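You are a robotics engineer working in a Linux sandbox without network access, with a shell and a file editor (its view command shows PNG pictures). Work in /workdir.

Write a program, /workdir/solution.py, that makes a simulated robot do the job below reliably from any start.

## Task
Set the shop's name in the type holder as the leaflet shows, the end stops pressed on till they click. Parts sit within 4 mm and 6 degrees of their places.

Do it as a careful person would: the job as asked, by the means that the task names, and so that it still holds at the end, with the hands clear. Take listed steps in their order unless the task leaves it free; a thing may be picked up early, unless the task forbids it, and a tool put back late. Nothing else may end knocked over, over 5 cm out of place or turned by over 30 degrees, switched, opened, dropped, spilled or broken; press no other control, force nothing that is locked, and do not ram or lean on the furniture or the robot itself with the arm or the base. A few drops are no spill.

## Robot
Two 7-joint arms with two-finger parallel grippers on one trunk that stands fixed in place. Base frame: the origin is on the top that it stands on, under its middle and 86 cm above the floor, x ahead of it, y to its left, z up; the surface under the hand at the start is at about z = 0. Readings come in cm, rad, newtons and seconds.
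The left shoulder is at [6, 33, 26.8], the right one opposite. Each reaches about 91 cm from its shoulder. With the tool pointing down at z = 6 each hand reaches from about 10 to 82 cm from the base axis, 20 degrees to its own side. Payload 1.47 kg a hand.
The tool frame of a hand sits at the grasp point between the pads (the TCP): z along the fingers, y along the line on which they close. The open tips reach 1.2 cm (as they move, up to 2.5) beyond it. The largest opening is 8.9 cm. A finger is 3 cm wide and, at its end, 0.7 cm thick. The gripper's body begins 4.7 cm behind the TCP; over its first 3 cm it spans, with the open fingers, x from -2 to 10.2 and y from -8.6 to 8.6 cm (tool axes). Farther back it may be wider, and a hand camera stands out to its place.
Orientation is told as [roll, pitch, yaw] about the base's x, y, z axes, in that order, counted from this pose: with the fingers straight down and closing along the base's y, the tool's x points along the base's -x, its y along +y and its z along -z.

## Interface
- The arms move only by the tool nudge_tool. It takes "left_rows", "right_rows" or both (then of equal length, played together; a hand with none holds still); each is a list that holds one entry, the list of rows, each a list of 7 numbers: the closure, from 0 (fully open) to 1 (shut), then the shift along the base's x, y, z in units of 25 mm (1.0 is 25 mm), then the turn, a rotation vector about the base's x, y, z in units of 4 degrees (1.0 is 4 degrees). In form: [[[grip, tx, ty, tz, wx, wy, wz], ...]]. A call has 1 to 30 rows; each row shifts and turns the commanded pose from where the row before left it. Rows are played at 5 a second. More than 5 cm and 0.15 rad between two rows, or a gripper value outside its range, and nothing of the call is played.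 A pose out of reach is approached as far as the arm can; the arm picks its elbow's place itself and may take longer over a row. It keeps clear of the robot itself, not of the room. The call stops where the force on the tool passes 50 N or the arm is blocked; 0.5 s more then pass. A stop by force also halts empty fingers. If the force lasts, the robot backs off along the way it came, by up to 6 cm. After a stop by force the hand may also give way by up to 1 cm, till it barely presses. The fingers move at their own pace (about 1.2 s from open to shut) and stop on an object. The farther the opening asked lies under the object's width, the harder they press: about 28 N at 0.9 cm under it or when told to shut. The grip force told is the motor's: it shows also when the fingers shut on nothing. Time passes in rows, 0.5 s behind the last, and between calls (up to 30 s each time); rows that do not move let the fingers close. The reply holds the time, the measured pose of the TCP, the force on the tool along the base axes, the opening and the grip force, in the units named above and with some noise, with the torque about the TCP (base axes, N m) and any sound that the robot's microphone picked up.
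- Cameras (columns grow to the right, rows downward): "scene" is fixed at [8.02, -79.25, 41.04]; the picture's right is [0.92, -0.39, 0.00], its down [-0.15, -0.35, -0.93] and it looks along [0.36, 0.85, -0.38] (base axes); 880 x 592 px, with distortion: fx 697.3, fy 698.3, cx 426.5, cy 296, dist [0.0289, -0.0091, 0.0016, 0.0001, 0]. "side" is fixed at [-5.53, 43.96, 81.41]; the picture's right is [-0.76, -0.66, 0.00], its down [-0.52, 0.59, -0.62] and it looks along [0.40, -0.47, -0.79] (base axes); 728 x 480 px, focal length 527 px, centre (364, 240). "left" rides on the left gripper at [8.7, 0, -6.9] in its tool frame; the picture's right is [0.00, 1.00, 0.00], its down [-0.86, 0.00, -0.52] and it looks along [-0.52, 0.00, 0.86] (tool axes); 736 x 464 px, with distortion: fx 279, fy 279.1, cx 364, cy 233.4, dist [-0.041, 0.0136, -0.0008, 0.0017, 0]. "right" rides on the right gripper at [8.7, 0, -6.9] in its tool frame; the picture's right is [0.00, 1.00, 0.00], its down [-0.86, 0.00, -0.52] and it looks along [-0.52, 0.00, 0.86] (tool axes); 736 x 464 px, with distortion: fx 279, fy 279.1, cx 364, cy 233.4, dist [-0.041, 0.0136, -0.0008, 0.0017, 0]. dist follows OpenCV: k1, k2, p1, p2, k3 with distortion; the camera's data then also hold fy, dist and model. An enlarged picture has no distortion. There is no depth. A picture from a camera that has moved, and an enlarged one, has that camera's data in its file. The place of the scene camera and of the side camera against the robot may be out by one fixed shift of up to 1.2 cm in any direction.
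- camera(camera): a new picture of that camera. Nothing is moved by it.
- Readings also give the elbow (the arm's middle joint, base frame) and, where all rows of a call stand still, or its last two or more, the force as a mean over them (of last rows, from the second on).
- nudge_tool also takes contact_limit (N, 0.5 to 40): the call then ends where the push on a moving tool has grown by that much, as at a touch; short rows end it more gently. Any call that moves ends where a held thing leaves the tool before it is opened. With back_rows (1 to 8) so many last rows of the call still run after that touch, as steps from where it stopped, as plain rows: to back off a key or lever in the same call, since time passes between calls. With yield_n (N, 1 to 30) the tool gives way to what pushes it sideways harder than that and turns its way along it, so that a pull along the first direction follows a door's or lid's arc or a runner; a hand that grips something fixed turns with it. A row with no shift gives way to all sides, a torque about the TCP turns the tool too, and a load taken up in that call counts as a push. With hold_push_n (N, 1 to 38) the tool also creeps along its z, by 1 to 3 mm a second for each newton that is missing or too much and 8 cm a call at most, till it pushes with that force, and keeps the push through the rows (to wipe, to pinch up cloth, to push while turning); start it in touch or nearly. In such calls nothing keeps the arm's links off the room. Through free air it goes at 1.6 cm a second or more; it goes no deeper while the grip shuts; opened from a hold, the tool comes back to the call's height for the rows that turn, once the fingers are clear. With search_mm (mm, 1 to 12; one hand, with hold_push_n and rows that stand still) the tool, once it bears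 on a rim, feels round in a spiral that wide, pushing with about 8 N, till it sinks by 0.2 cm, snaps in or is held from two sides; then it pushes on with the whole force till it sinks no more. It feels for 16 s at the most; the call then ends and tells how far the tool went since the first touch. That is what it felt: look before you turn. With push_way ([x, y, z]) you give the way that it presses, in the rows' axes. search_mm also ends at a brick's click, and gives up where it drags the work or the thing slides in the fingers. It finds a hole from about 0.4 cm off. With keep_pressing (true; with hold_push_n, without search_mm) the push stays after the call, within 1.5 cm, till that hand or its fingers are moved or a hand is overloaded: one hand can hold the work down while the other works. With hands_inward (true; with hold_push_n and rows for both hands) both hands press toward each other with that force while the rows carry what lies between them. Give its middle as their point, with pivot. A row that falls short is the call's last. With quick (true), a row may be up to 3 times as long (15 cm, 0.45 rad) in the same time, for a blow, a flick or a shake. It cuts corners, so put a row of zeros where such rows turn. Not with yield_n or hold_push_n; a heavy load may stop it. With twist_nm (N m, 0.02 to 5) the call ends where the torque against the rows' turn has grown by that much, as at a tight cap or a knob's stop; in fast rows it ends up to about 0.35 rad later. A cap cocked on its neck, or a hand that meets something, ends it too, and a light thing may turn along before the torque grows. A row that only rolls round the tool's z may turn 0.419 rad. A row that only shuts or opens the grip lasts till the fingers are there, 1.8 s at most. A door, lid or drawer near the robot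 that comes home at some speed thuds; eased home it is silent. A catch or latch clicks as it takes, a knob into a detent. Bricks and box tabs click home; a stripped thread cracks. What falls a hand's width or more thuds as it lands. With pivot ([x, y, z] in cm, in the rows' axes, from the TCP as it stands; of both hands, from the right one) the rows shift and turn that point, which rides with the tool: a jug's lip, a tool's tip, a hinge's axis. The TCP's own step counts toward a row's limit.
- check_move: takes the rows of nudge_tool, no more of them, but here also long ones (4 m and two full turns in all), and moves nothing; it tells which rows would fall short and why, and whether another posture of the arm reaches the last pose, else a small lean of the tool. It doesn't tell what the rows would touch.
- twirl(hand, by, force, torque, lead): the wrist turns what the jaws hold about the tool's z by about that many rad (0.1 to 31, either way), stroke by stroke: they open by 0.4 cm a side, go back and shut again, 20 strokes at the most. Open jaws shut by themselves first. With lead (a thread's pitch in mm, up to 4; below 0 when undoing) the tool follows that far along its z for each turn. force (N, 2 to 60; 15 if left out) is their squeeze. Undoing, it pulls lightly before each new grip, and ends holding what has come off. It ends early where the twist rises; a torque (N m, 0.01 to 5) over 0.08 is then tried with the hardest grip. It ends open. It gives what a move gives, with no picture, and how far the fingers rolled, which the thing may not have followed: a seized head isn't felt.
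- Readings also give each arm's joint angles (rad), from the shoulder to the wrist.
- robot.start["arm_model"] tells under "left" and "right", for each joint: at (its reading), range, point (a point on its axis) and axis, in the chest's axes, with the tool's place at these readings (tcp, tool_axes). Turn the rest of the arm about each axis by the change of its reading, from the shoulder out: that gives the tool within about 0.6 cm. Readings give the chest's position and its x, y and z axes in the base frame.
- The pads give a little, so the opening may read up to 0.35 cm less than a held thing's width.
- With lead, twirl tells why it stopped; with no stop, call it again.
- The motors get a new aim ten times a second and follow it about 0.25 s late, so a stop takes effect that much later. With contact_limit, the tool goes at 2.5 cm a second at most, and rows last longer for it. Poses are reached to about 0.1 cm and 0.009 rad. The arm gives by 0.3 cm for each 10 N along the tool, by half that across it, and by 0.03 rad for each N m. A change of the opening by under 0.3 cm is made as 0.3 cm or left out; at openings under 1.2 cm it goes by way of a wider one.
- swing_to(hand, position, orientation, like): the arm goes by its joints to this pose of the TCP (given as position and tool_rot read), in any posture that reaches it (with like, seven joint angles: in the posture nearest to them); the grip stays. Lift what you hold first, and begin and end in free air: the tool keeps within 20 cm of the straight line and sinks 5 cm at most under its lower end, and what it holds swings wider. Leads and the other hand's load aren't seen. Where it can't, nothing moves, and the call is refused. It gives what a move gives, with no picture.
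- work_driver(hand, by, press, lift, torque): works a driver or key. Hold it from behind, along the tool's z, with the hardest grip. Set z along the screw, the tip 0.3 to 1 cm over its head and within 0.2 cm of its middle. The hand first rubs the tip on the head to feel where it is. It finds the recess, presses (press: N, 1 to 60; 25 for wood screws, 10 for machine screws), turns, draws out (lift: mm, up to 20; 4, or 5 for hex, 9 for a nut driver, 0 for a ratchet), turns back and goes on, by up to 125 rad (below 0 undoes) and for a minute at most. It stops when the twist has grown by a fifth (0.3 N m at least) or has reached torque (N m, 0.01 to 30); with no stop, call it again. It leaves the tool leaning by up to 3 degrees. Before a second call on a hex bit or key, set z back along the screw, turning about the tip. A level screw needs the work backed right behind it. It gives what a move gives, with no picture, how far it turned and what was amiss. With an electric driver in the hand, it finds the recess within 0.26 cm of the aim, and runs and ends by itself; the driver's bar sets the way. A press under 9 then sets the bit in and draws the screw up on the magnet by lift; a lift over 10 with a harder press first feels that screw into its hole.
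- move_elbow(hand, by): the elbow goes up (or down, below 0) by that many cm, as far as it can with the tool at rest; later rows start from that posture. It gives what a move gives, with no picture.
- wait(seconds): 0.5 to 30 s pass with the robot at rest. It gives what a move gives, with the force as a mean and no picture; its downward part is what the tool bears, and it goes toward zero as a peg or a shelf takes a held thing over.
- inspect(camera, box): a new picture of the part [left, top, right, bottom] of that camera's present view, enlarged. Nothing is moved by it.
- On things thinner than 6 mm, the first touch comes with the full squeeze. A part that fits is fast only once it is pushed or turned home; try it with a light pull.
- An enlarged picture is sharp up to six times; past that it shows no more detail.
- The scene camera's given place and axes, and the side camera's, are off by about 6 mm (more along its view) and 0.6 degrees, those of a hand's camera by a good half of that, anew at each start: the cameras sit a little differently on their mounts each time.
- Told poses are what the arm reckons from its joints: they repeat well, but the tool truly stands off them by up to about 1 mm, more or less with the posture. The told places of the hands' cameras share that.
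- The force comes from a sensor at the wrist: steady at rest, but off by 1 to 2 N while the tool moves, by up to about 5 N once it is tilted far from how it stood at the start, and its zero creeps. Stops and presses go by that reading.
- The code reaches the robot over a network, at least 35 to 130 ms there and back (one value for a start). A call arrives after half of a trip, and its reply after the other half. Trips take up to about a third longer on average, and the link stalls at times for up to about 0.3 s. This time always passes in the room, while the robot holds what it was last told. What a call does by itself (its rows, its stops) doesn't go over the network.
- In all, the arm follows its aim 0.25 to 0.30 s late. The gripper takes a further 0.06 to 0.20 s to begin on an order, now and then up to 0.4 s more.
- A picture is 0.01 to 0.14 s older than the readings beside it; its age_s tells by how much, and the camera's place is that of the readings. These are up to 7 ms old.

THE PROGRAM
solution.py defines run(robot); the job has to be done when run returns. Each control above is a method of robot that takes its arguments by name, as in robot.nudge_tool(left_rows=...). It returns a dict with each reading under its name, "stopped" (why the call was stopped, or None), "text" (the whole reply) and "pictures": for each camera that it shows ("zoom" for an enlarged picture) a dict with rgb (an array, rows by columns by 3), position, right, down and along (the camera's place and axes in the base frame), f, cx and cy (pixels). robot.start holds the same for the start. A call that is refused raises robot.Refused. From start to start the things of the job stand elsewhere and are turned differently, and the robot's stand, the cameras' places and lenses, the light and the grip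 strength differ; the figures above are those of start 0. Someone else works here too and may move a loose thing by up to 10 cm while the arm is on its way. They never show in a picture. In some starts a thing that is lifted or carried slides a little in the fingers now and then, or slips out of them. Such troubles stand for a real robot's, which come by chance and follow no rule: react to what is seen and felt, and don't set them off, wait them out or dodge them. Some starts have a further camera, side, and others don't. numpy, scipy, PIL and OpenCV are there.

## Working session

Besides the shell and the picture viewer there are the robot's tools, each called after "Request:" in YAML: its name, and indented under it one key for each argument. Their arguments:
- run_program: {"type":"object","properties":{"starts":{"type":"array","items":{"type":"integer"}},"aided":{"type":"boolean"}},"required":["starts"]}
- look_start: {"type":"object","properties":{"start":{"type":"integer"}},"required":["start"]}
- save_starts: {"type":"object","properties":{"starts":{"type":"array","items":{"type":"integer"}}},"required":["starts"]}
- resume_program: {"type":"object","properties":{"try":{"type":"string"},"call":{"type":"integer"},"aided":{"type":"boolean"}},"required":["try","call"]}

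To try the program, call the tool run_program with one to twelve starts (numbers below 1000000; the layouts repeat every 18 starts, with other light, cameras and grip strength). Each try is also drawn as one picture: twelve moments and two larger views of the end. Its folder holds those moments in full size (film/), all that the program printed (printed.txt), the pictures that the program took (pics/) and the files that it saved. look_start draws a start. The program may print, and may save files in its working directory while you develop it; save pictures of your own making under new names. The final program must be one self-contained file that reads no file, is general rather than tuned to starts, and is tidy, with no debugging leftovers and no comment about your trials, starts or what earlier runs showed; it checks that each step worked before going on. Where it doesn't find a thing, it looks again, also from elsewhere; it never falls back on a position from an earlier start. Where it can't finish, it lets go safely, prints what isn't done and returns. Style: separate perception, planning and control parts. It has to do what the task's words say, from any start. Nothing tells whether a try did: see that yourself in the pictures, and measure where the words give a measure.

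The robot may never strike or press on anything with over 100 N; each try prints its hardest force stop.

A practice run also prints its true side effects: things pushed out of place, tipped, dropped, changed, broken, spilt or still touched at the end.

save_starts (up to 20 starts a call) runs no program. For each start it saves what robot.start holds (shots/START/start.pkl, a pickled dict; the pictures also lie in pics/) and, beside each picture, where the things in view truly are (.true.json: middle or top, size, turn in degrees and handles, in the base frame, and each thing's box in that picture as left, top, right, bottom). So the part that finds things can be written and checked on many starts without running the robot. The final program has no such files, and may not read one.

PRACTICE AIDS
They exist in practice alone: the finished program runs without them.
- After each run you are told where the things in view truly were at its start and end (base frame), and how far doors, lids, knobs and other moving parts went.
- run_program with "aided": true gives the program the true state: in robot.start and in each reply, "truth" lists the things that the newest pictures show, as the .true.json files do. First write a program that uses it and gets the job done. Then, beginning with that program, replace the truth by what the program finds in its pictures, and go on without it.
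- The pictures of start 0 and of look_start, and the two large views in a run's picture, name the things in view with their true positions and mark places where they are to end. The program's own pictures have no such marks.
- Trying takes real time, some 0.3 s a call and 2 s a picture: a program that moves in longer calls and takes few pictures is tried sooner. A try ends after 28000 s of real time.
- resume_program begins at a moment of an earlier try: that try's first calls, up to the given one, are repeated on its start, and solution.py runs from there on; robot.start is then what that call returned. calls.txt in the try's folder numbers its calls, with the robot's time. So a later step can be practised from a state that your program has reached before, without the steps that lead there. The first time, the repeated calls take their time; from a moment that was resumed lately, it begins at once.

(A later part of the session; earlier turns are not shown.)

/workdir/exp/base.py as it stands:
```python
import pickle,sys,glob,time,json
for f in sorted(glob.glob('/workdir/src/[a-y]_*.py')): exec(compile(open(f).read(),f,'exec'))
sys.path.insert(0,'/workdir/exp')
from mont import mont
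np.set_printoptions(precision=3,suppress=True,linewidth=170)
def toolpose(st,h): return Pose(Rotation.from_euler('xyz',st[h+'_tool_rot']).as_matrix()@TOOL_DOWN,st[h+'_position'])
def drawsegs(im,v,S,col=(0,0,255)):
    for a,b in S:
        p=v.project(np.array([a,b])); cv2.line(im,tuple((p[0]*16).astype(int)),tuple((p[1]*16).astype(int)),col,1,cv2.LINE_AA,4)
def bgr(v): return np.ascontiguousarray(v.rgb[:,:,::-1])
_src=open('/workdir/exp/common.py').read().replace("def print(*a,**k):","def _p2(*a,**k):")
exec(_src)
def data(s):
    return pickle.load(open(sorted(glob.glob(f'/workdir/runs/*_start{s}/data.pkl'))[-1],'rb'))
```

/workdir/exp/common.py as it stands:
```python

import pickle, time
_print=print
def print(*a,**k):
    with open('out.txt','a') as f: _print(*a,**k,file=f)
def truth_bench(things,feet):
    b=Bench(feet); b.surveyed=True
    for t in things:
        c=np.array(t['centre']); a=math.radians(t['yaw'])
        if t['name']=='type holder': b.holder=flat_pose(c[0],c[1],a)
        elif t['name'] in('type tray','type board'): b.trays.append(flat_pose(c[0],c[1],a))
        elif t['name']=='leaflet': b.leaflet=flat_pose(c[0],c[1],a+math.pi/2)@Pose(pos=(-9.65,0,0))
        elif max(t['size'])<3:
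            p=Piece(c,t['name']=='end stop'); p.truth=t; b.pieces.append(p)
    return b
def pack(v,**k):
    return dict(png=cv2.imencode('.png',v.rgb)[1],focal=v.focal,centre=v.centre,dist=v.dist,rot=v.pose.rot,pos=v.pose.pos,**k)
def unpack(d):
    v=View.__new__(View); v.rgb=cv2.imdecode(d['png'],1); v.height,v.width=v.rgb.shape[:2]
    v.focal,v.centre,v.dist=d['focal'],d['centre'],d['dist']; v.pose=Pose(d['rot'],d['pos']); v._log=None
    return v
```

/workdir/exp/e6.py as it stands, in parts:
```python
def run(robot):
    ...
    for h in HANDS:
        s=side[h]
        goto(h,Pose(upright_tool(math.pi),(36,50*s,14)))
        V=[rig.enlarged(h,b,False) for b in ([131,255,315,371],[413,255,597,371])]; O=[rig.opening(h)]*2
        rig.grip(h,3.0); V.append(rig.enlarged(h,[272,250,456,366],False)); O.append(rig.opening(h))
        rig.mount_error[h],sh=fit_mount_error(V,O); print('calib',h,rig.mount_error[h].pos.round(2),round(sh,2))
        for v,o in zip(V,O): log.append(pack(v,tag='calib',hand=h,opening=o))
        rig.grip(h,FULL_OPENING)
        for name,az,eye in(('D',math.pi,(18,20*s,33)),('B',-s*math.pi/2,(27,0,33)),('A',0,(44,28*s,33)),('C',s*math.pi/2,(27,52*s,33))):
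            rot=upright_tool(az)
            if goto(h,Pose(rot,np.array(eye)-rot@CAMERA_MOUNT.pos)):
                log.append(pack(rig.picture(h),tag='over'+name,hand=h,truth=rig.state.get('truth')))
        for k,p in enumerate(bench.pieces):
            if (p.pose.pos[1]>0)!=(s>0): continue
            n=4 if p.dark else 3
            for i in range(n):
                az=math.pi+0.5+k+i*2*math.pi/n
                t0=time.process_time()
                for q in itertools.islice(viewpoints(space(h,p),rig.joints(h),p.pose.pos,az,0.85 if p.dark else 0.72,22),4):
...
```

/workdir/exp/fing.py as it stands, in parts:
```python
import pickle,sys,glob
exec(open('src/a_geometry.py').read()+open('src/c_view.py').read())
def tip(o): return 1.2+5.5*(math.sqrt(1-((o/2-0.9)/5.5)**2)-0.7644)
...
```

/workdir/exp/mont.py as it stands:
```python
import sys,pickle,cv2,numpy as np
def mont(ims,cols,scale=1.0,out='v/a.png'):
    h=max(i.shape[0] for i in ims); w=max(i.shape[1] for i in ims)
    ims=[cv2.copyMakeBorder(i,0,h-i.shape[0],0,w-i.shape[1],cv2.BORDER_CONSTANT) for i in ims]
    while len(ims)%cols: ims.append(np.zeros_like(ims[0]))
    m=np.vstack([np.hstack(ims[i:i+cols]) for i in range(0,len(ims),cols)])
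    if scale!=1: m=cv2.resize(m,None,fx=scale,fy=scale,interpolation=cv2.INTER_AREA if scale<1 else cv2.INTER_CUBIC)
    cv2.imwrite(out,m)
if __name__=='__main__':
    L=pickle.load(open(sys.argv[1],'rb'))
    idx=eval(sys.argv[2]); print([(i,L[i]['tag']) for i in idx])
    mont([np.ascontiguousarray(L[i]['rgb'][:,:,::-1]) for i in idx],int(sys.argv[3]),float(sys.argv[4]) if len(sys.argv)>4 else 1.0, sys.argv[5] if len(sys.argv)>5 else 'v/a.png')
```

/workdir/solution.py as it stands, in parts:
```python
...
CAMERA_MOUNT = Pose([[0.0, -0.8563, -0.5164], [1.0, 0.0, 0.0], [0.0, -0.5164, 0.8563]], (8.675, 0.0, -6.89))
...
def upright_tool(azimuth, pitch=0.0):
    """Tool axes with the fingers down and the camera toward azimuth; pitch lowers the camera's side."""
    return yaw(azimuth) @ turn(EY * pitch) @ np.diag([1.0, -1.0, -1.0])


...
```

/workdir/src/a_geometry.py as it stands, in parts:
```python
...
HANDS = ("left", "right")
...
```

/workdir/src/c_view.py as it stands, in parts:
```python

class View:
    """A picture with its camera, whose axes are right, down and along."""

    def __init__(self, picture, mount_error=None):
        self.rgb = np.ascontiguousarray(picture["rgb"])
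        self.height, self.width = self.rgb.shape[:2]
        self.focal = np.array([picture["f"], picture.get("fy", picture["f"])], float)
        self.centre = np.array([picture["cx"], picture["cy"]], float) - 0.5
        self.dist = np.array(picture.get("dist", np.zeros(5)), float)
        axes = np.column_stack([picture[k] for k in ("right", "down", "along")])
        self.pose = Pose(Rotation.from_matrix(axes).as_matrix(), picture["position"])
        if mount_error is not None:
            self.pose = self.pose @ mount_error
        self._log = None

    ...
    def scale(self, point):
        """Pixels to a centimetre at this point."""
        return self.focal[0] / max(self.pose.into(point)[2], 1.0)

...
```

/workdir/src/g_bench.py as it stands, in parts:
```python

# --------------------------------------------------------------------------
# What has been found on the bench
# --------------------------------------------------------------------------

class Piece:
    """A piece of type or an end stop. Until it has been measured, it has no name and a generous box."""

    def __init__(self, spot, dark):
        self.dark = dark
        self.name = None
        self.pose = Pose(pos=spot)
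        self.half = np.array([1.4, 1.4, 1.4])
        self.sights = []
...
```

View /workdir/v/a.png

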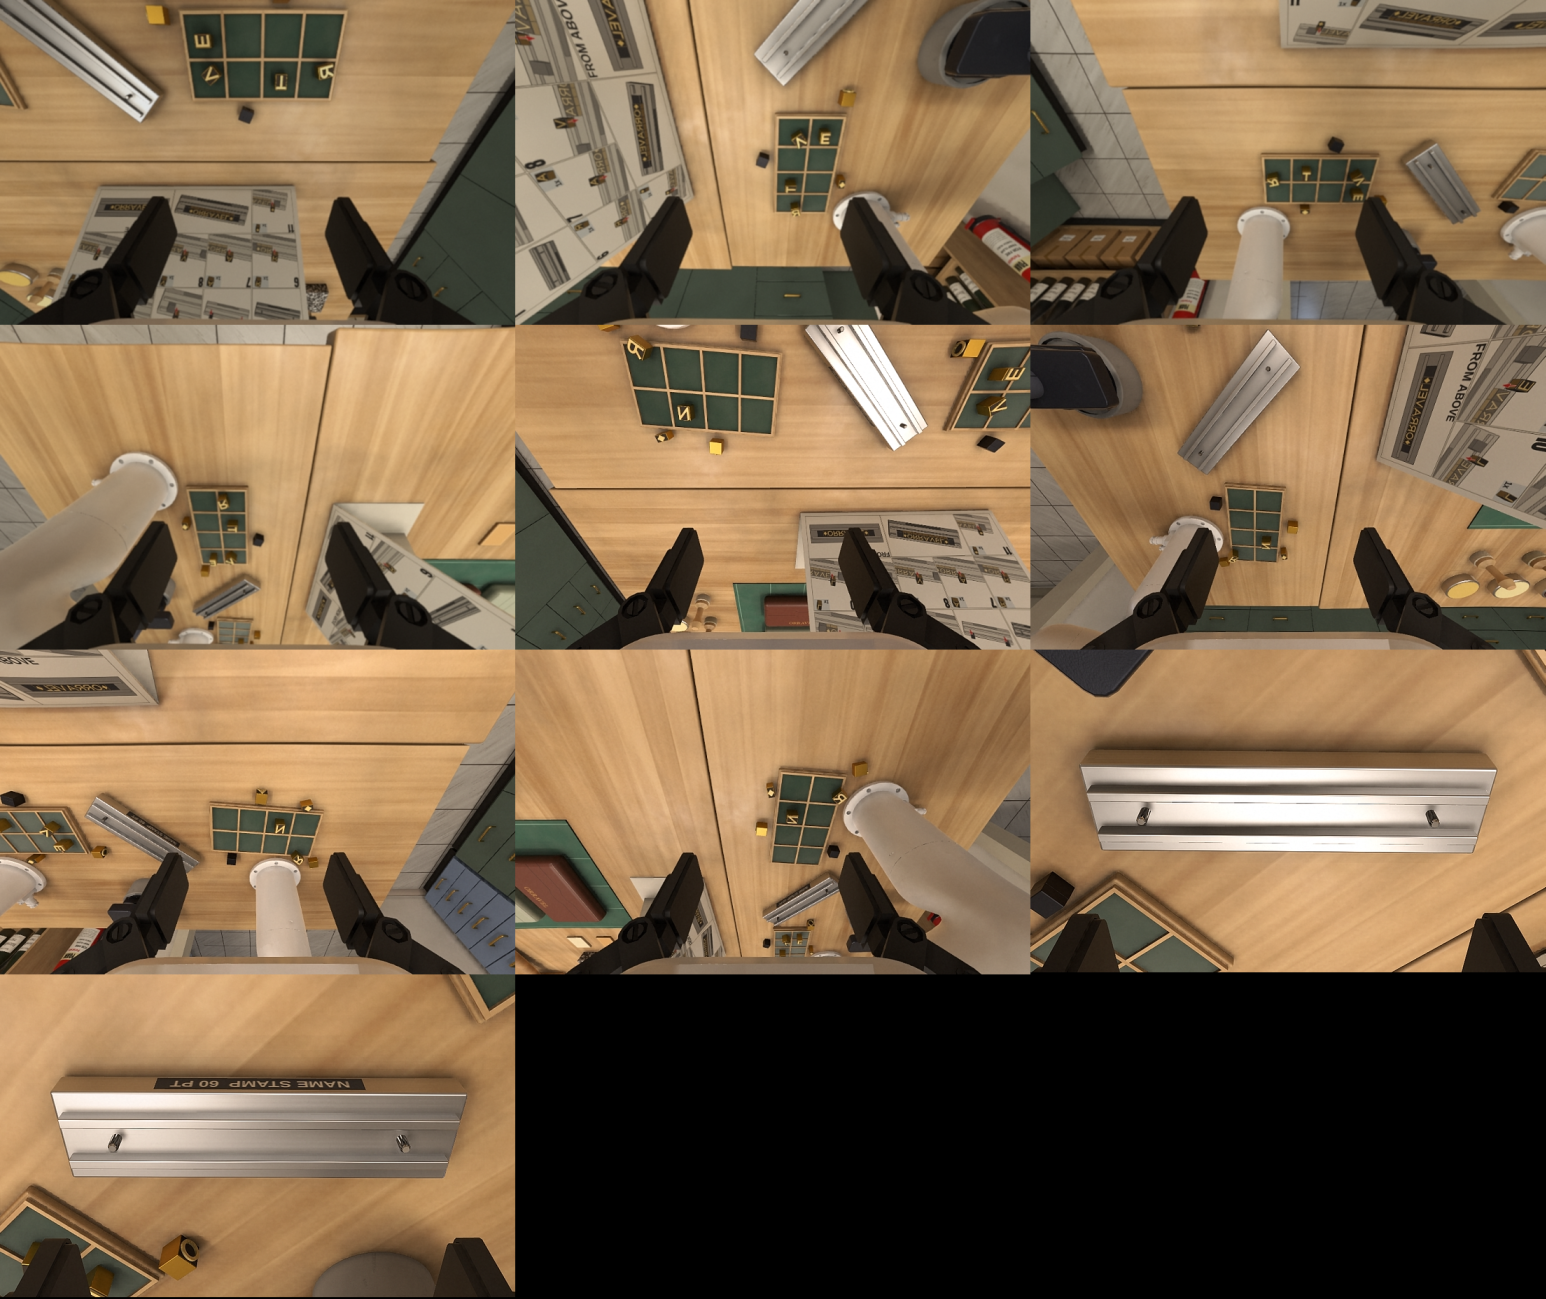

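View /workdir/v/b.png

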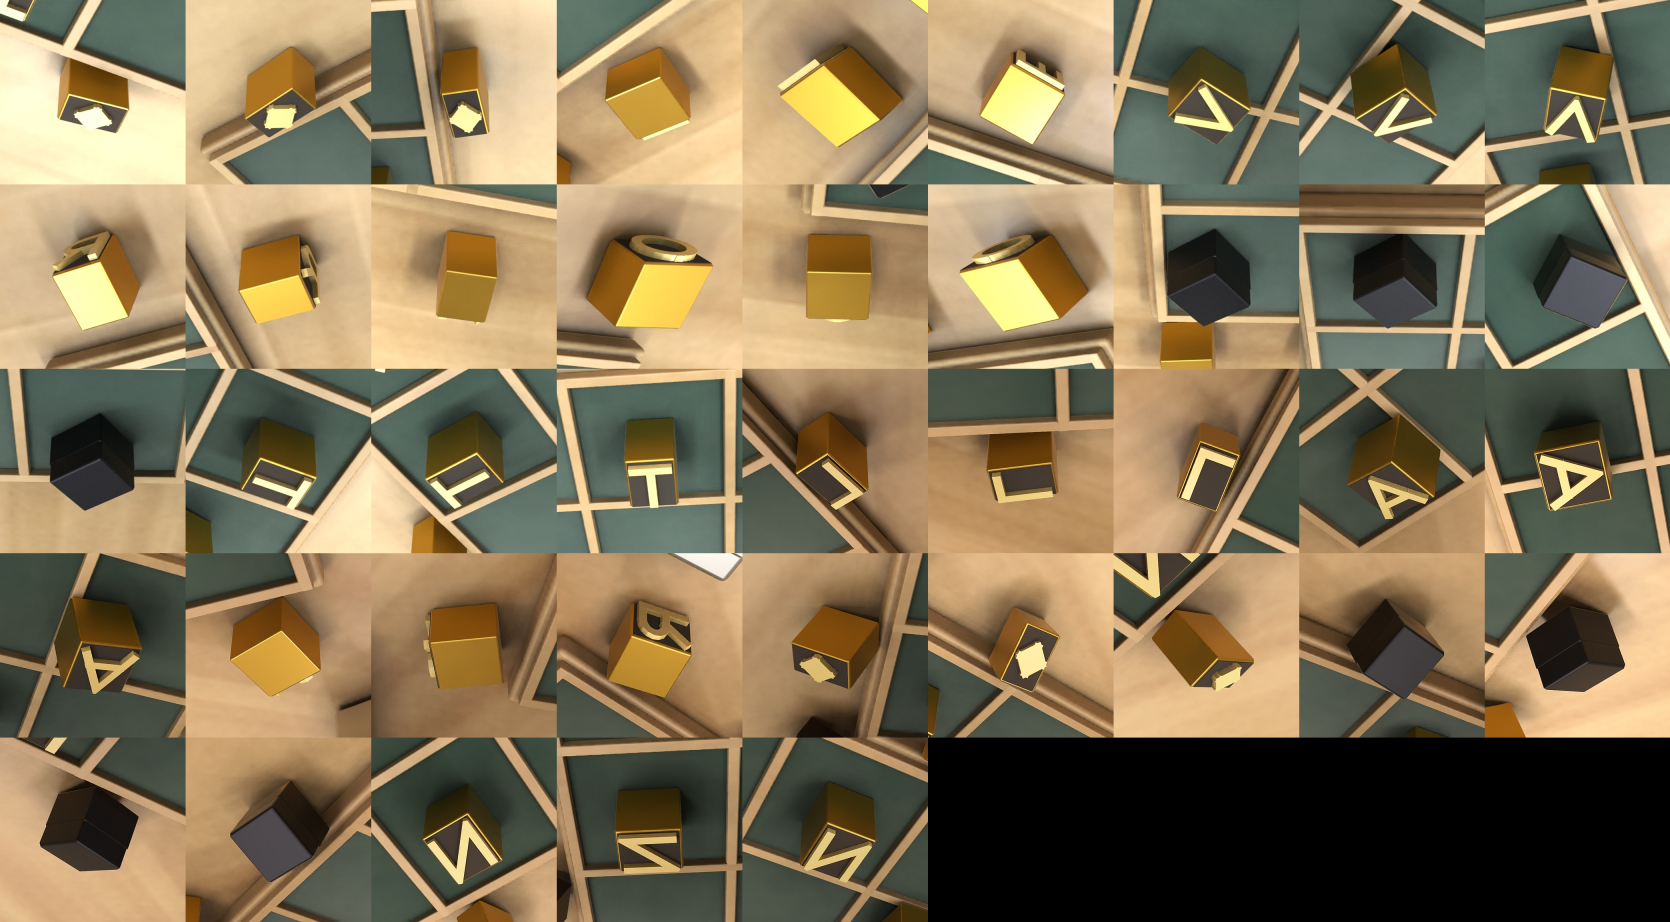

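```bash
cd /workdir && python3 - <<'E'
s=open('exp/e6.py').read()
s=s.replace("(('D',math.pi,(18,20*s,33)),('B',-s*math.pi/2,(27,0,33)),('A',0,(44,28*s,33)),('C',s*math.pi/2,(27,52*s,33)))","(('D',math.pi,(19,17*s,33)),('B',-s*math.pi/2,(25,5*s,33)),('A',0,(36,28*s,33)),('C',s*math.pi/2,(25,46*s,33)))").replace("rot=upright_tool(az)\n","rot=upright_tool(az,-0.15)\n")
open('exp/e6.py','w').write(s)
E
python3 - <<'E'
exec(open('/workdir/exp/base.py').read())
for p in (-.15,.15):
    R=upright_tool(0,p); print(p,R@CAMERA_MOUNT.pos,R@CAMERA_MOUNT.rot[:,2])
E
cat src/[a-y]_*.py exp/common.py exp/e6.py > solution.py
```

```text
-0.15 [7.548 0.    8.109] [-0.383  0.    -0.924]
0.15 [9.607 0.    5.516] [-0.639  0.    -0.77 ]
```

Request:
run_program:
  starts: [1,3,4,5,6,7,8,9,10,11]
  aided: true

```text
start 1: the program ran to its end; ended at 225 s after 118 calls; force stops 0; side effects: none; picture: runs/011_start1/film.png
truly, at the start (base frame, cm): type holder middle [30.3, -2.5, 1.7], turned 20.0 degrees; diamond type middle [37.5, 40.0, 1.1], turned 114.0 degrees; letter l type middle [22.7, -18.8, 1.2], turned -100.0 degrees; letter e type middle [27.8, 35.3, 2.2], turned -120.0 degrees; letter v type middle [24.0, 25.2, 1.5], turned 72.0 degrees; letter a type middle [32.8, -11.9, 1.0], turned -120.0 degrees; letter r type middle [21.7, 34.0, 0.9], turned 49.0 degrees; letter r type middle [21.5, -22.1, 0.9], turned 130.0 degrees; letter o type middle [27.9, 30.0, 2.2], turned -78.0 degrees; diamond type middle [29.4, -38.9, 1.2], turned -2.0 degrees; end stop middle [35.9, 19.5, 2.0], turned -101.0 degrees; end stop middle [33.3, -18.9, 2.0], turned -84.0 degrees; leaflet middle [63.3, -7.4, 13.3], turned -91.0 degrees; letter t type middle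 [33.4, 31.1, 2.2], turned -78.0 degrees; type tray middle [31.2, 27.9, 0.7], turned -78.0 degrees; letter n type middle [32.8, -28.9, 2.2], turned -90.0 degrees
truly, at the end (base frame, cm): type holder middle [30.3, -2.5, 1.7], turned 20.0 degrees; diamond type middle [37.5, 40.0, 1.1], turned 114.0 degrees; letter l type middle [22.7, -18.8, 1.2], turned -100.0 degrees; letter e type middle [27.8, 35.3, 2.2], turned -120.0 degrees; letter v type middle [24.0, 25.2, 1.5], turned 72.0 degrees; letter a type middle [32.8, -11.9, 1.0], turned -120.0 degrees; letter r type middle [21.7, 34.0, 0.9], turned 49.0 degrees; letter r type middle [21.5, -22.1, 0.9], turned 130.0 degrees; letter o type middle [27.9, 30.0, 2.2], turned -78.0 degrees; diamond type middle [29.4, -38.9, 1.2], turned -2.0 degrees; end stop middle [35.9, 19.5, 2.0], turned -101.0 degrees; end stop middle [33.3, -18.9, 2.0], turned -84.0 degrees; letter t type middle [33.4, 31.1, 2.2], turned -78.0 degrees; letter n type middle [32.8, -28.9, 2.2], turned -90.0 degrees; type tray middle [31.2, 27.9, 0.7], turned -78.0 degrees; type board middle [30.0, -26.2, 0.7], turned -90.0 degrees

start 3: the program ran to its end; ended at 198 s after 118 calls; force stops 0; side effects: none; picture: runs/011_start3/film.png
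truly, at the start (base frame, cm): type holder middle [27.6, -11.2, 1.7], turned -170.0 degrees; diamond type middle [32.3, 10.7, 1.2], turned -147.0 degrees; letter l type middle [20.2, -20.7, 1.2], turned -167.0 degrees; letter e type middle [27.5, 12.4, 2.2], turned -135.0 degrees; letter v type middle [17.0, 25.3, 0.9], turned -62.0 degrees; letter a type middle [19.3, -39.8, 1.0], turned 31.0 degrees; letter r type middle [19.9, 13.3, 2.4], turned -23.0 degrees; letter r type middle [27.2, -38.1, 2.4], turned 49.0 degrees; letter o type middle [17.4, 32.2, 1.5], turned 108.0 degrees; diamond type middle [23.4, -32.6, 2.3], turned 59.0 degrees; end stop middle [32.4, 30.2, 1.4], turned 84.0 degrees; end stop middle [32.0, -28.0, 2.2], turned -8.0 degrees; leaflet middle [59.6, 4.4, 13.3], turned -79.0 degrees; letter n type middle [30.5, -33.6, 2.2], turned -89.0 degrees; letter t type middle [27.8, 23.9, 2.2], turned -90.0 degrees; type tray middle [25.0, 21.2, 0.7], turned -90.0 degrees
truly, at the end (base frame, cm): type holder middle [27.6, -11.2, 1.7], turned -170.0 degrees; diamond type middle [32.3, 10.7, 1.2], turned -147.0 degrees; letter l type middle [20.2, -20.7, 1.2], turned -167.0 degrees; letter e type middle [27.5, 12.4, 2.2], turned -135.0 degrees; letter v type middle [17.0, 25.3, 0.9], turned -62.0 degrees; letter a type middle [19.3, -39.8, 1.0], turned 31.0 degrees; letter r type middle [19.9, 13.3, 2.4], turned -23.0 degrees; letter r type middle [27.2, -38.1, 2.4], turned 49.0 degrees; letter o type middle [17.4, 32.2, 1.5], turned 108.0 degrees; diamond type middle [23.4, -32.6, 2.3], turned 59.0 degrees; end stop middle [32.4, 30.2, 1.4], turned 84.0 degrees; end stop middle [32.0, -28.0, 2.2], turned -8.0 degrees; letter n type middle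 [30.5, -33.6, 2.2], turned -89.0 degrees; type board middle [27.7, -31.0, 0.7], turned -89.0 degrees; letter t type middle [27.8, 23.9, 2.2], turned -90.0 degrees; type tray middle [25.0, 21.2, 0.7], turned -90.0 degrees

start 4: the program ran to its end; ended at 222 s after 118 calls; force stops 0; side effects: none; picture: runs/011_start4/film.png
truly, at the start (base frame, cm): type holder middle [24.8, 4.1, 1.7], turned 9.0 degrees; diamond type middle [11.2, 18.5, 1.1], turned 107.0 degrees; letter l type middle [28.5, -27.2, 0.7], turned -173.0 degrees; letter e type middle [12.9, 22.7, 1.2], turned -161.0 degrees; letter v type middle [22.1, 33.6, 2.2], turned -82.0 degrees; letter a type middle [28.6, -13.6, 1.0], turned 45.0 degrees; letter r type middle [28.7, 16.3, 1.1], turned 97.0 degrees; letter r type middle [13.4, -12.0, 1.1], turned 14.0 degrees; letter o type middle [29.3, 28.8, 1.0], turned 22.0 degrees; diamond type middle [22.0, -39.6, 0.6], turned 132.0 degrees; end stop middle [21.2, 16.7, 2.2], turned -112.0 degrees; end stop middle [12.4, -26.1, 1.4], turned 150.0 degrees; letter t type middle [23.1, 27.2, 2.2], turned -89.0 degrees; leaflet middle [56.8, -2.8, 13.3], turned -93.0 degrees; type tray middle [20.3, 24.5, 0.7], turned -89.0 degrees; letter n type middle [22.8, -28.9, 2.2], turned -90.0 degrees
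truly, at the end (base frame, cm): type holder middle [24.8, 4.1, 1.7], turned 9.0 degrees; diamond type middle [11.2, 18.5, 1.1], turned 107.0 degrees; letter l type middle [28.5, -27.2, 0.7], turned -173.0 degrees; letter e type middle [12.9, 22.7, 1.2], turned -161.0 degrees; letter v type middle [22.1, 33.6, 2.2], turned -82.0 degrees; letter a type middle [28.6, -13.6, 1.0], turned 45.0 degrees; letter r type middle [28.7, 16.3, 1.1], turned 97.0 degrees; letter r type middle [13.4, -12.0, 1.1], turned 14.0 degrees; letter o type middle [29.3, 28.8, 1.0], turned 22.0 degrees; diamond type middle [22.0, -39.6, 0.6], turned 132.0 degrees; end stop middle [21.2, 16.7, 2.2], turned -112.0 degrees; end stop middle [12.4, -26.1, 1.4], turned 150.0 degrees; letter n type middle [22.8, -28.9, 2.2], turned -90.0 degrees; letter t type middle [23.1, 27.2, 2.2], turned -89.0 degrees; type board middle [20.0, -26.2, 0.7], turned -90.0 degrees; type tray middle [20.3, 24.5, 0.7], turned -89.0 degrees

start 5: the program ran to its end; ended at 209 s after 119 calls; force stops 0; side effects: none; picture: runs/011_start5/film.png
truly, at the start (base frame, cm): type holder middle [23.3, -5.5, 1.7], turned -15.0 degrees; diamond type middle [31.3, 9.7, 0.6], turned 145.0 degrees; letter l type middle [24.2, -36.2, 2.3], turned 130.0 degrees; letter e type middle [18.1, 32.7, 0.8], turned -164.0 degrees; letter v type middle [16.0, 16.0, 0.9], turned -111.0 degrees; letter a type middle [32.6, -22.6, 1.6], turned 43.0 degrees; letter r type middle [24.7, 27.3, 2.3], turned -170.0 degrees; letter r type middle [19.7, -37.8, 2.4], turned -61.0 degrees; letter o type middle [32.7, 17.2, 1.0], turned -30.0 degrees; diamond type middle [29.7, -38.0, 2.2], turned -18.0 degrees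; end stop middle [21.4, 15.7, 2.0], turned -97.0 degrees; end stop middle [16.9, -24.4, 1.0], turned 167.0 degrees; leaflet middle [58.6, -8.2, 13.3], turned -97.0 degrees; letter t type middle [28.3, 25.7, 2.2], turned -97.0 degrees; type tray middle [25.2, 23.3, 0.7], turned -98.0 degrees; letter n type middle [28.0, -31.4, 2.2], turned -89.0 degrees
truly, at the end (base frame, cm): type holder middle [23.3, -5.5, 1.7], turned -15.0 degrees; diamond type middle [31.3, 9.7, 0.6], turned 145.0 degrees; letter l type middle [24.2, -36.2, 2.3], turned 130.0 degrees; letter e type middle [18.1, 32.7, 0.8], turned -164.0 degrees; letter v type middle [16.0, 16.0, 0.9], turned -111.0 degrees; letter a type middle [32.6, -22.6, 1.6], turned 43.0 degrees; letter r type middle [24.7, 27.3, 2.3], turned -170.0 degrees; letter r type middle [19.7, -37.8, 2.4], turned -61.0 degrees; letter o type middle [32.7, 17.2, 1.0], turned -30.0 degrees; diamond type middle [29.7, -38.0, 2.2], turned -18.0 degrees; end stop middle [21.4, 15.7, 2.0], turned -97.0 degrees; end stop middle [16.9, -24.4, 1.0], turned 167.0 degrees; letter n type middle [28.0, -31.4, 2.2], turned -89.0 degrees; type board middle [25.1, -28.7, 0.7], turned -89.0 degrees; letter t type middle [28.3, 25.7, 2.2], turned -97.0 degrees; type tray middle [25.2, 23.3, 0.7], turned -98.0 degrees

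start 6: the program ran to its end; ended at 219 s after 119 calls; force stops 0; side effects: none; picture: runs/011_start6/film.png
truly, at the start (base frame, cm): type holder middle [28.7, -5.6, 1.7], turned 21.0 degrees; diamond type middle [32.5, 29.8, 1.2], turned -2.0 degrees; letter l type middle [33.4, -27.8, 1.1], turned 61.0 degrees; letter e type middle [23.5, 18.4, 2.2], turned 16.0 degrees; letter v type middle [15.9, 33.5, 0.9], turned 2.0 degrees; letter a type middle [27.1, -21.3, 2.3], turned -63.0 degrees; letter r type middle [20.2, 14.0, 1.2], turned -90.0 degrees; letter r type middle [34.0, -21.6, 0.9], turned 45.0 degrees; letter o type middle [27.0, 22.6, 2.2], turned 7.0 degrees; diamond type middle [15.3, -37.3, 0.6], turned 95.0 degrees; end stop middle [20.5, 22.9, 2.0], turned 172.0 degrees; end stop middle [17.7, -19.4, 1.0], turned 50.0 degrees; letter n type middle [27.1, -33.2, 2.2], turned -97.0 degrees; type board middle [24.7, -30.2, 0.7], turned -97.0 degrees; leaflet middle [56.5, -7.7, 13.3], turned -91.0 degrees; letter t type middle [27.2, 29.3, 2.2], turned -88.0 degrees
truly, at the end (base frame, cm): type holder middle [28.7, -5.6, 1.7], turned 21.0 degrees; diamond type middle [32.5, 29.8, 1.2], turned -2.0 degrees; letter l type middle [33.4, -27.8, 1.1], turned 61.0 degrees; letter e type middle [23.5, 18.4, 2.2], turned 16.0 degrees; letter v type middle [15.9, 33.5, 0.9], turned 2.0 degrees; letter a type middle [27.1, -21.3, 2.3], turned -63.0 degrees; letter r type middle [20.2, 14.0, 1.2], turned -90.0 degrees; letter r type middle [34.0, -21.6, 0.9], turned 45.0 degrees; letter o type middle [27.0, 22.6, 2.2], turned 7.0 degrees; diamond type middle [15.3, -37.3, 0.6], turned 95.0 degrees; end stop middle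 [20.5, 22.9, 2.0], turned 172.0 degrees; end stop middle [17.7, -19.4, 1.0], turned 50.0 degrees; letter n type middle [27.1, -33.2, 2.2], turned -97.0 degrees; letter t type middle [27.2, 29.3, 2.2], turned -88.0 degrees; type board middle [24.7, -30.2, 0.7], turned -97.0 degrees; type tray middle [24.5, 26.5, 0.7], turned -88.0 degrees

start 7: the program ran to its end; ended at 207 s after 118 calls; force stops 0; side effects: none; picture: runs/011_start7/film.png
truly, at the start (base frame, cm): type holder middle [33.7, -17.3, 1.7], turned -172.0 degrees; diamond type middle [35.6, 14.2, 1.2], turned 156.0 degrees; letter l type middle [32.4, -48.0, 2.4], turned -48.0 degrees; letter e type middle [29.3, 17.3, 2.3], turned -108.0 degrees; letter v type middle [38.3, 5.7, 0.9], turned -179.0 degrees; letter a type middle [23.1, -40.9, 1.1], turned -97.0 degrees; letter r type middle [21.2, 0.8, 1.1], turned 71.0 degrees; letter r type middle [36.1, -45.8, 2.2], turned 164.0 degrees; letter o type middle [32.7, 1.4, 2.2], turned -175.0 degrees; diamond type middle [35.2, -31.2, 2.4], turned 137.0 degrees; end stop middle [23.1, 16.0, 2.2], turned 54.0 degrees; end stop middle [31.0, -32.0, 2.2], turned -6.0 degrees; letter t type middle [31.4, 12.4, 2.2], turned -84.0 degrees; letter n type middle [34.3, -41.5, 2.2], turned -83.0 degrees; type tray middle [28.9, 9.4, 0.7], turned -84.0 degrees; type board middle [31.2, -39.2, 0.7], turned -83.0 degrees
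truly, at the end (base frame, cm): type holder middle [33.7, -17.3, 1.7], turned -172.0 degrees; diamond type middle [35.6, 14.2, 1.2], turned 156.0 degrees; letter l type middle [32.4, -48.0, 2.4], turned -48.0 degrees; letter e type middle [29.3, 17.3, 2.3], turned -108.0 degrees; letter v type middle [38.3, 5.7, 0.9], turned -179.0 degrees; letter a type middle [23.1, -40.9, 1.1], turned -97.0 degrees; letter r type middle [21.2, 0.8, 1.1], turned 71.0 degrees; letter r type middle [36.1, -45.8, 2.2], turned 164.0 degrees; letter o type middle [32.7, 1.4, 2.2], turned -175.0 degrees; diamond type middle [35.2, -31.2, 2.4], turned 137.0 degrees; end stop middle [23.1, 16.0, 2.2], turned 54.0 degrees; end stop middle [31.0, -32.0, 2.2], turned -6.0 degrees; letter n type middle [34.3, -41.5, 2.2], turned -83.0 degrees; type board middle [31.2, -39.2, 0.7], turned -83.0 degrees

start 8: the program ran to its end; ended at 227 s after 119 calls; force stops 0; side effects: none; picture: runs/011_start8/film.png
truly, at the start (base frame, cm): type holder middle [22.5, 0.7, 1.7], turned -163.0 degrees; diamond type middle [17.0, 37.8, 1.1], turned -101.0 degrees; letter l type middle [29.4, -14.0, 2.2], turned -176.0 degrees; letter e type middle [18.1, 20.5, 0.8], turned -123.0 degrees; letter v type middle [24.3, 20.6, 2.3], turned 138.0 degrees; letter a type middle [25.7, -19.4, 2.4], turned 40.0 degrees; letter r type middle [30.0, 25.4, 2.3], turned 21.0 degrees; letter r type middle [16.8, -26.0, 0.9], turned -158.0 degrees; letter o type middle [20.8, 30.0, 2.3], turned -88.0 degrees; diamond type middle [19.2, -10.0, 1.5], turned -19.0 degrees; end stop middle [33.7, 31.7, 1.0], turned 121.0 degrees; end stop middle [23.9, -30.5, 2.0], turned -50.0 degrees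; letter t type middle [28.3, 31.4, 2.2], turned -90.0 degrees; leaflet middle [62.4, 12.4, 13.3], turned -98.0 degrees; type tray middle [25.5, 28.6, 0.7], turned -90.0 degrees; letter n type middle [28.2, -24.9, 2.2], turned -87.0 degrees
truly, at the end (base frame, cm): type holder middle [22.5, 0.7, 1.7], turned -163.0 degrees; diamond type middle [17.0, 37.8, 1.1], turned -101.0 degrees; letter l type middle [29.4, -14.0, 2.2], turned -176.0 degrees; letter e type middle [18.1, 20.5, 0.8], turned -123.0 degrees; letter v type middle [24.3, 20.6, 2.3], turned 138.0 degrees; letter a type middle [25.7, -19.4, 2.4], turned 40.0 degrees; letter r type middle [30.0, 25.4, 2.3], turned 21.0 degrees; letter r type middle [16.8, -26.0, 0.9], turned -158.0 degrees; letter o type middle [20.8, 30.0, 2.3], turned -88.0 degrees; diamond type middle [19.2, -10.0, 1.5], turned -19.0 degrees; end stop middle [33.7, 31.7, 1.0], turned 121.0 degrees; end stop middle [23.9, -30.5, 2.0], turned -50.0 degrees; letter t type middle [28.3, 31.4, 2.2], turned -90.0 degrees; type tray middle [25.5, 28.6, 0.7], turned -90.0 degrees; letter n type middle [28.2, -24.9, 2.2], turned -87.0 degrees; type board middle [25.3, -22.4, 0.7], turned -86.0 degrees

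start 9: the program ran to its end; ended at 217 s after 119 calls; force stops 0; side effects: none; picture: runs/011_start9/film.png
truly, at the start (base frame, cm): type holder middle [33.2, 4.8, 1.7], turned 127.0 degrees; diamond type middle [33.5, 44.8, 0.6], turned 88.0 degrees; letter l type middle [30.5, -13.2, 2.3], turned -156.0 degrees; letter e type middle [37.4, 21.2, 1.2], turned -21.0 degrees; letter v type middle [21.0, 35.7, 0.9], turned -32.0 degrees; letter a type middle [38.9, -34.1, 1.0], turned 143.0 degrees; letter r type middle [32.5, 23.9, 2.2], turned 39.0 degrees; letter r type middle [33.0, -30.1, 2.2], turned -95.0 degrees; letter o type middle [27.1, 40.1, 2.2], turned -172.0 degrees; diamond type middle [21.8, -28.5, 0.6], turned -169.0 degrees; end stop middle [33.2, 38.7, 2.0], turned -5.0 degrees; end stop middle [23.2, -24.1, 1.4], turned -132.0 degrees; letter t type middle [32.8, 33.9, 2.2], turned -90.0 degrees; type tray middle [30.0, 31.2, 0.7], turned -90.0 degrees; leaflet middle [64.5, 3.3, 13.3], turned -89.0 degrees; letter n type middle [33.4, -24.8, 2.2], turned -95.0 degrees
truly, at the end (base frame, cm): type holder middle [33.2, 4.8, 1.7], turned 127.0 degrees; diamond type middle [33.5, 44.8, 0.6], turned 88.0 degrees; letter l type middle [30.5, -13.2, 2.3], turned -156.0 degrees; letter e type middle [37.4, 21.2, 1.2], turned -21.0 degrees; letter v type middle [21.0, 35.7, 0.9], turned -32.0 degrees; letter a type middle [38.9, -34.1, 1.0], turned 143.0 degrees; letter r type middle [32.5, 23.9, 2.2], turned 39.0 degrees; letter r type middle [33.0, -30.1, 2.2], turned -95.0 degrees; letter o type middle [27.1, 40.1, 2.2], turned -172.0 degrees; diamond type middle [21.8, -28.5, 0.6], turned -169.0 degrees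; end stop middle [33.2, 38.7, 2.0], turned -5.0 degrees; end stop middle [23.2, -24.1, 1.4], turned -132.0 degrees; letter t type middle [32.8, 33.9, 2.2], turned -90.0 degrees; type tray middle [30.0, 31.2, 0.7], turned -90.0 degrees; letter n type middle [33.4, -24.8, 2.2], turned -95.0 degrees; type board middle [30.9, -21.8, 0.7], turned -95.0 degrees

start 10: the program ran to its end; ended at 216 s after 118 calls; force stops 0; side effects: none; picture: runs/011_start10/film.png
truly, at the start (base frame, cm): type holder middle [29.1, -4.0, 1.7], turned 30.0 degrees; diamond type middle [16.3, 19.9, 1.1], turned 63.0 degrees; letter l type middle [26.7, -38.9, 2.2], turned 140.0 degrees; letter e type middle [32.0, 26.3, 2.3], turned -82.0 degrees; letter v type middle [18.3, 27.7, 1.1], turned 83.0 degrees; letter a type middle [27.0, -20.7, 2.2], turned -126.0 degrees; letter r type middle [32.9, 16.0, 0.9], turned -129.0 degrees; letter r type middle [34.1, -24.9, 0.9], turned 25.0 degrees; letter o type middle [21.2, 12.5, 2.3], turned -135.0 degrees; diamond type middle [18.7, -27.8, 1.2], turned 16.0 degrees; end stop middle [22.0, 33.5, 1.4], turned -8.0 degrees; end stop middle [19.1, -32.8, 1.0], turned -129.0 degrees; letter t type middle [28.9, 22.0, 2.2], turned -109.0 degrees; leaflet middle [60.4, -1.4, 13.3], turned -86.0 degrees; type tray middle [25.4, 20.4, 0.7], turned -109.0 degrees; letter n type middle [30.6, -31.0, 2.2], turned -68.0 degrees
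truly, at the end (base frame, cm): type holder middle [29.1, -4.0, 1.7], turned 30.0 degrees; diamond type middle [16.3, 19.9, 1.1], turned 63.0 degrees; letter l type middle [26.7, -38.9, 2.2], turned 140.0 degrees; letter e type middle [32.0, 26.3, 2.3], turned -82.0 degrees; letter v type middle [18.3, 27.7, 1.1], turned 83.0 degrees; letter a type middle [27.0, -20.7, 2.2], turned -126.0 degrees; letter r type middle [32.9, 16.0, 0.9], turned -129.0 degrees; letter r type middle [34.1, -24.9, 0.9], turned 25.0 degrees; letter o type middle [21.2, 12.5, 2.3], turned -135.0 degrees; diamond type middle [18.7, -27.8, 1.2], turned 16.0 degrees; end stop middle [22.0, 33.5, 1.4], turned -8.0 degrees; end stop middle [19.1, -32.8, 1.0], turned -129.0 degrees; letter n type middle [30.6, -31.0, 2.2], turned -68.0 degrees; type board middle [27.0, -29.6, 0.7], turned -68.0 degrees; letter t type middle [28.9, 22.0, 2.2], turned -109.0 degrees; type tray middle [25.4, 20.4, 0.7], turned -109.0 degrees

start 11: the program ran to its end; ended at 223 s after 118 calls; force stops 0; side effects: none; picture: runs/011_start11/film.png
truly, at the start (base frame, cm): type holder middle [26.8, 1.1, 1.7], turned -59.0 degrees; diamond type middle [25.6, 25.7, 1.6], turned 171.0 degrees; letter l type middle [34.4, -24.2, 2.3], turned 130.0 degrees; letter e type middle [31.1, 19.1, 2.2], turned -36.0 degrees; letter v type middle [36.2, 21.7, 1.6], turned -137.0 degrees; letter a type middle [28.1, -34.1, 2.2], turned 77.0 degrees; letter r type middle [29.9, 24.2, 2.3], turned -177.0 degrees; letter r type middle [37.2, -38.5, 1.2], turned 64.0 degrees; letter o type middle [27.8, 35.0, 2.2], turned 7.0 degrees; diamond type middle [37.0, -17.7, 1.2], turned -10.0 degrees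; end stop middle [34.4, 36.2, 2.2], turned -23.0 degrees; end stop middle [22.4, -29.5, 1.4], turned -54.0 degrees; letter t type middle [32.1, 30.4, 2.2], turned -94.0 degrees; type tray middle [29.1, 27.9, 0.7], turned -94.0 degrees; leaflet middle [67.9, 1.1, 13.3], turned -90.0 degrees; letter n type middle [32.8, -28.9, 2.2], turned -90.0 degrees
truly, at the end (base frame, cm): type holder middle [26.8, 1.1, 1.7], turned -59.0 degrees; diamond type middle [25.6, 25.7, 1.6], turned 171.0 degrees; letter l type middle [34.4, -24.2, 2.3], turned 130.0 degrees; letter e type middle [31.1, 19.1, 2.2], turned -36.0 degrees; letter v type middle [36.2, 21.7, 1.6], turned -137.0 degrees; letter a type middle [28.1, -34.1, 2.2], turned 77.0 degrees; letter r type middle [29.9, 24.2, 2.3], turned -177.0 degrees; letter r type middle [37.2, -38.5, 1.2], turned 64.0 degrees; letter o type middle [27.8, 35.0, 2.2], turned 7.0 degrees; diamond type middle [37.0, -17.7, 1.2], turned -10.0 degrees; end stop middle [34.4, 36.2, 2.2], turned -23.0 degrees; end stop middle [22.4, -29.5, 1.4], turned -54.0 degrees; letter t type middle [32.1, 30.4, 2.2], turned -94.0 degrees; letter n type middle [32.8, -28.9, 2.2], turned -90.0 degrees; type tray middle [29.1, 27.9, 0.7], turned -94.0 degrees; type board middle [30.0, -26.2, 0.7], turned -90.0 degrees
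```

```bash
cd /workdir; cat runs/011_*/out.txt | grep -v -e '^t ' -e legs | awk '{printf "%s | ",$0}'; cat > exp/m.py <<'E'
exec(open('exp/base.py').read())
ims=[]
for s in range(12):
    D=data(s)
    for d in D['log']:
        if d['tag']=='piece' and d['truth']['name']=='end stop' and (d['truth']['tilt']>60 or s in(3,)):
            im=bgr(unpack(d))[82:382,218:518]; im=(255*(im/255.)**.5).astype(np.uint8); cv2.putText(im,f"{s} {d['k']}",(3,20),0,.6,(0,0,255),2); ims.append(im)
print(len(ims)); mont(ims[:32],8,.66)
E
python3 exp/m.py
```

```text
calib left [-0.12  0.05  0.87] 1.0 | calib right [ 0.13 -0.01  0.11] 0.99 | calib left [0.36 0.14 0.65] 1.0 | calib right [-0.21  0.24  0.85] 0.79 | calib left [-0.36  0.15  0.49] 0.98 | calib right [-0.06  0.23 -0.11] 1.0 | calib left [-0.03 -0.25 -0.34] 1.0 | calib right [-0.27  0.06 -0.31] 1.0 | calib left [ 0.4   0.17 -0.39] 1.0 | calib right [-0.26  0.26 -0.25] 1.0 | calib left [0.09 0.26 0.38] 1.0 | calib right [-0.12 -0.25  0.26] 1.0 |   swing failed [-0.29 -1.05  0.1   3.   -0.02  1.38  2.68] [ 0.726 -0.37  -0.578  2.649 -0.072  0.915  0.974] None | calib left [0.2  0.24 0.7 ] 1.0 | calib right [0.57 0.18 0.04] 1.0 | calib left [ 0.01 -0.01  0.26] 0.84 | calib right [0.04 0.38 0.03] 1.0 | calib left [ 0.18 -0.22 -0.23] 1.0 | calib right [0.22 0.05 0.16] 1.0 | calib left [ 0.27 -0.11  0.13] 1.0 | calib right [-0.31 -0.3   0.34] 0.99 | 24
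```

View /workdir/v/a.png

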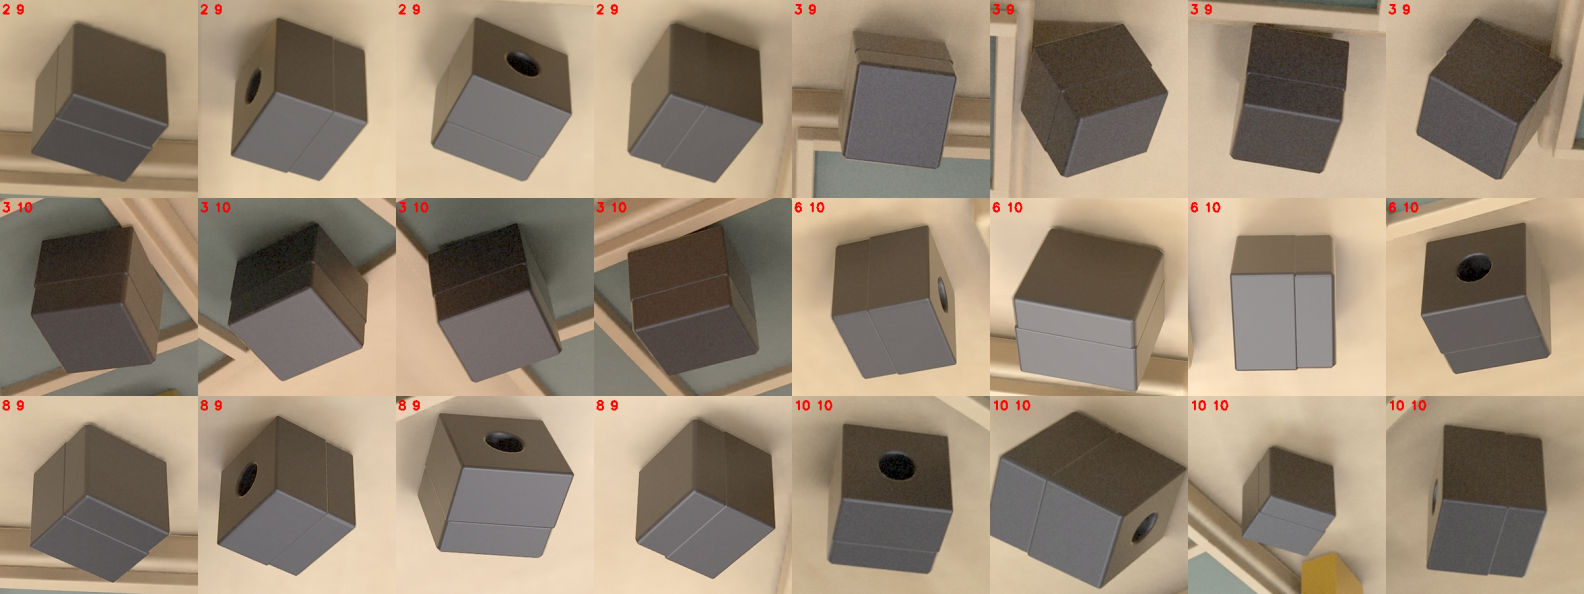

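```bash
cd /workdir && cat > src/d_colour.py <<'E'


def wood_tint(view):
    """The bench top's colour in this camera, as log red over green and log green over blue."""
    log = view.log[:view.height // 2].reshape(-1, 3)
    tint = log[:, :2] - log[:, 1:]
    wooden = (tint[:, 0] > 0.05) & (tint[:, 1] > 0.12) & (log[:, 0] < 5.55)
    return np.median(tint[wooden & (log[:, 1] > np.median(log[wooden, 1]))], axis=0)


class Colours:
    """A view's colours against those of the bench top: redder, yellower and lighter, on a log scale."""

    def __init__(self, view):
        log = view.log
        self.red = log[..., 0] - log[..., 1] - view.wood[0]
        self.yellow = log[..., 1] - log[..., 2] - view.wood[1]
        wooden = (np.abs(self.red + 0.05) < 0.17) & (np.abs(self.yellow + 0.03) < 0.15)
        self.light = log[..., 1] - np.percentile(log[..., 1][wooden] if wooden.mean() > 0.01 else log[..., 1], 75)

    @property
    def felt(self):
        return (self.red < -0.27) & (self.yellow < 0.15) & (self.light < -0.2)

    @property
    def brass(self):
        return (self.yellow > 0.13) & (self.yellow > 0.26 + 1.1 * self.red)

    @property
    def black(self):
        return (self.red > -0.3) & (self.yellow < 0.13) & (self.light < np.minimum(-1.45 - 2.2 * self.yellow, -0.55))

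    @property
    def grey(self):
        return (self.red > -0.3) & (self.red < -0.07) & (self.yellow < -0.14) & (self.light > -1.2)
E
python3 - <<'E'
s=open('src/c_view.py').read()
s=s.replace('''

class View:
    """A picture with its camera, whose axes are right, down and along."""

    def __init__(self, picture, mount_error=None):
''','''

# --------------------------------------------------------------------------
# Perception: pictures, edges and colours
# --------------------------------------------------------------------------

class View:
    """A picture with its camera, whose axes are right, down and along."""

    def __init__(self, picture, mount_error=None, wood=None):
        self.wood = wood
''')
open('src/c_view.py','w').write(s)
E
cat >> exp/base.py <<'E'
def views_of(s):
    D=data(s); st=pickle.load(open(f'/workdir/shots/{s}/start.pkl','rb'))
    W={h:wood_tint(View(st['pictures'][h])) for h in HANDS}
    for d in D['log']:
        d['v']=unpack(d); d['v'].wood=W[d['hand']]; del d['png']
    D['start']=st; D['W']=W
    return D
def maskim(v):
    c=Colours(v); im=bgr(v).copy(); o=im.copy()
    o[c.felt]=(0,160,0); o[c.grey]=(255,200,0); o[c.black]=(255,0,255); o[c.brass]=(0,0,255)
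    return cv2.addWeighted(im,.5,o,.5,0)
E
cat > exp/m.py <<'E'
exec(open('exp/base.py').read())
ims=[];ov=[]
rng=np.random.default_rng(0)
for s in range(12):
    D=views_of(s); print(s,D['W'],[wood_tint(d['v']) for d in D['log'] if d['tag']=='overA'])
    P=[d for d in D['log'] if d['tag']=='piece']
    for i in rng.choice(len(P),6,replace=False):
        ims.append(maskim(P[i]['v'])[52:412,188:548])
    if s%2: ov.append(maskim([d for d in D['log'] if d['tag'].startswith('over')][s%8]['v']))
mont(ims,12,.37); mont(ov,3,.7,'v/b.png')
E
python3 exp/m.py
```

```text
0 {'left': array([0.134, 0.236], dtype=float32), 'right': array([0.199, 0.281], dtype=float32)} [array([0.138, 0.248], dtype=float32), array([0.195, 0.278], dtype=float32)]
1 {'left': array([0.159, 0.287], dtype=float32), 'right': array([0.205, 0.324], dtype=float32)} [array([0.153, 0.272], dtype=float32), array([0.199, 0.303], dtype=float32)]
2 {'left': array([0.202, 0.333], dtype=float32), 'right': array([0.233, 0.341], dtype=float32)} [array([0.205, 0.336], dtype=float32), array([0.235, 0.343], dtype=float32)]
3 {'left': array([0.206, 0.295], dtype=float32), 'right': array([0.279, 0.324], dtype=float32)} [array([0.201, 0.278], dtype=float32), array([0.282, 0.332], dtype=float32)]
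4 {'left': array([0.176, 0.322], dtype=float32), 'right': array([0.174, 0.312], dtype=float32)} [array([0.176, 0.314], dtype=float32), array([0.173, 0.304], dtype=float32)]
5 {'left': array([0.188, 0.3  ], dtype=float32), 'right': array([0.194, 0.328], dtype=float32)} [array([0.184, 0.284], dtype=float32), array([0.191, 0.315], dtype=float32)]
6 {'left': array([0.23 , 0.347], dtype=float32), 'right': array([0.206, 0.33 ], dtype=float32)} [array([0.227, 0.338], dtype=float32), array([0.209, 0.334], dtype=float32)]
7 {'left': array([0.202, 0.297], dtype=float32), 'right': array([0.19 , 0.292], dtype=float32)} [array([0.196, 0.274], dtype=float32), array([0.187, 0.283], dtype=float32)]
8 {'left': array([0.19, 0.26], dtype=float32), 'right': array([0.151, 0.197], dtype=float32)} [array([0.188, 0.253], dtype=float32), array([0.143, 0.176], dtype=float32)]
9 {'left': array([0.21 , 0.321], dtype=float32), 'right': array([0.188, 0.328], dtype=float32)} [array([0.207, 0.31 ], dtype=float32), array([0.18, 0.31], dtype=float32)]
10 {'left': array([0.181, 0.279], dtype=float32), 'right': array([0.16 , 0.286], dtype=float32)} [array([0.178, 0.269], dtype=float32), array([0.155, 0.272], dtype=float32)]
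11 {'left': array([0.2  , 0.321], dtype=float32), 'right': array([0.208, 0.33 ], dtype=float32)} [array([0.198, 0.317], dtype=float32), array([0.21 , 0.335], dtype=float32)]
```

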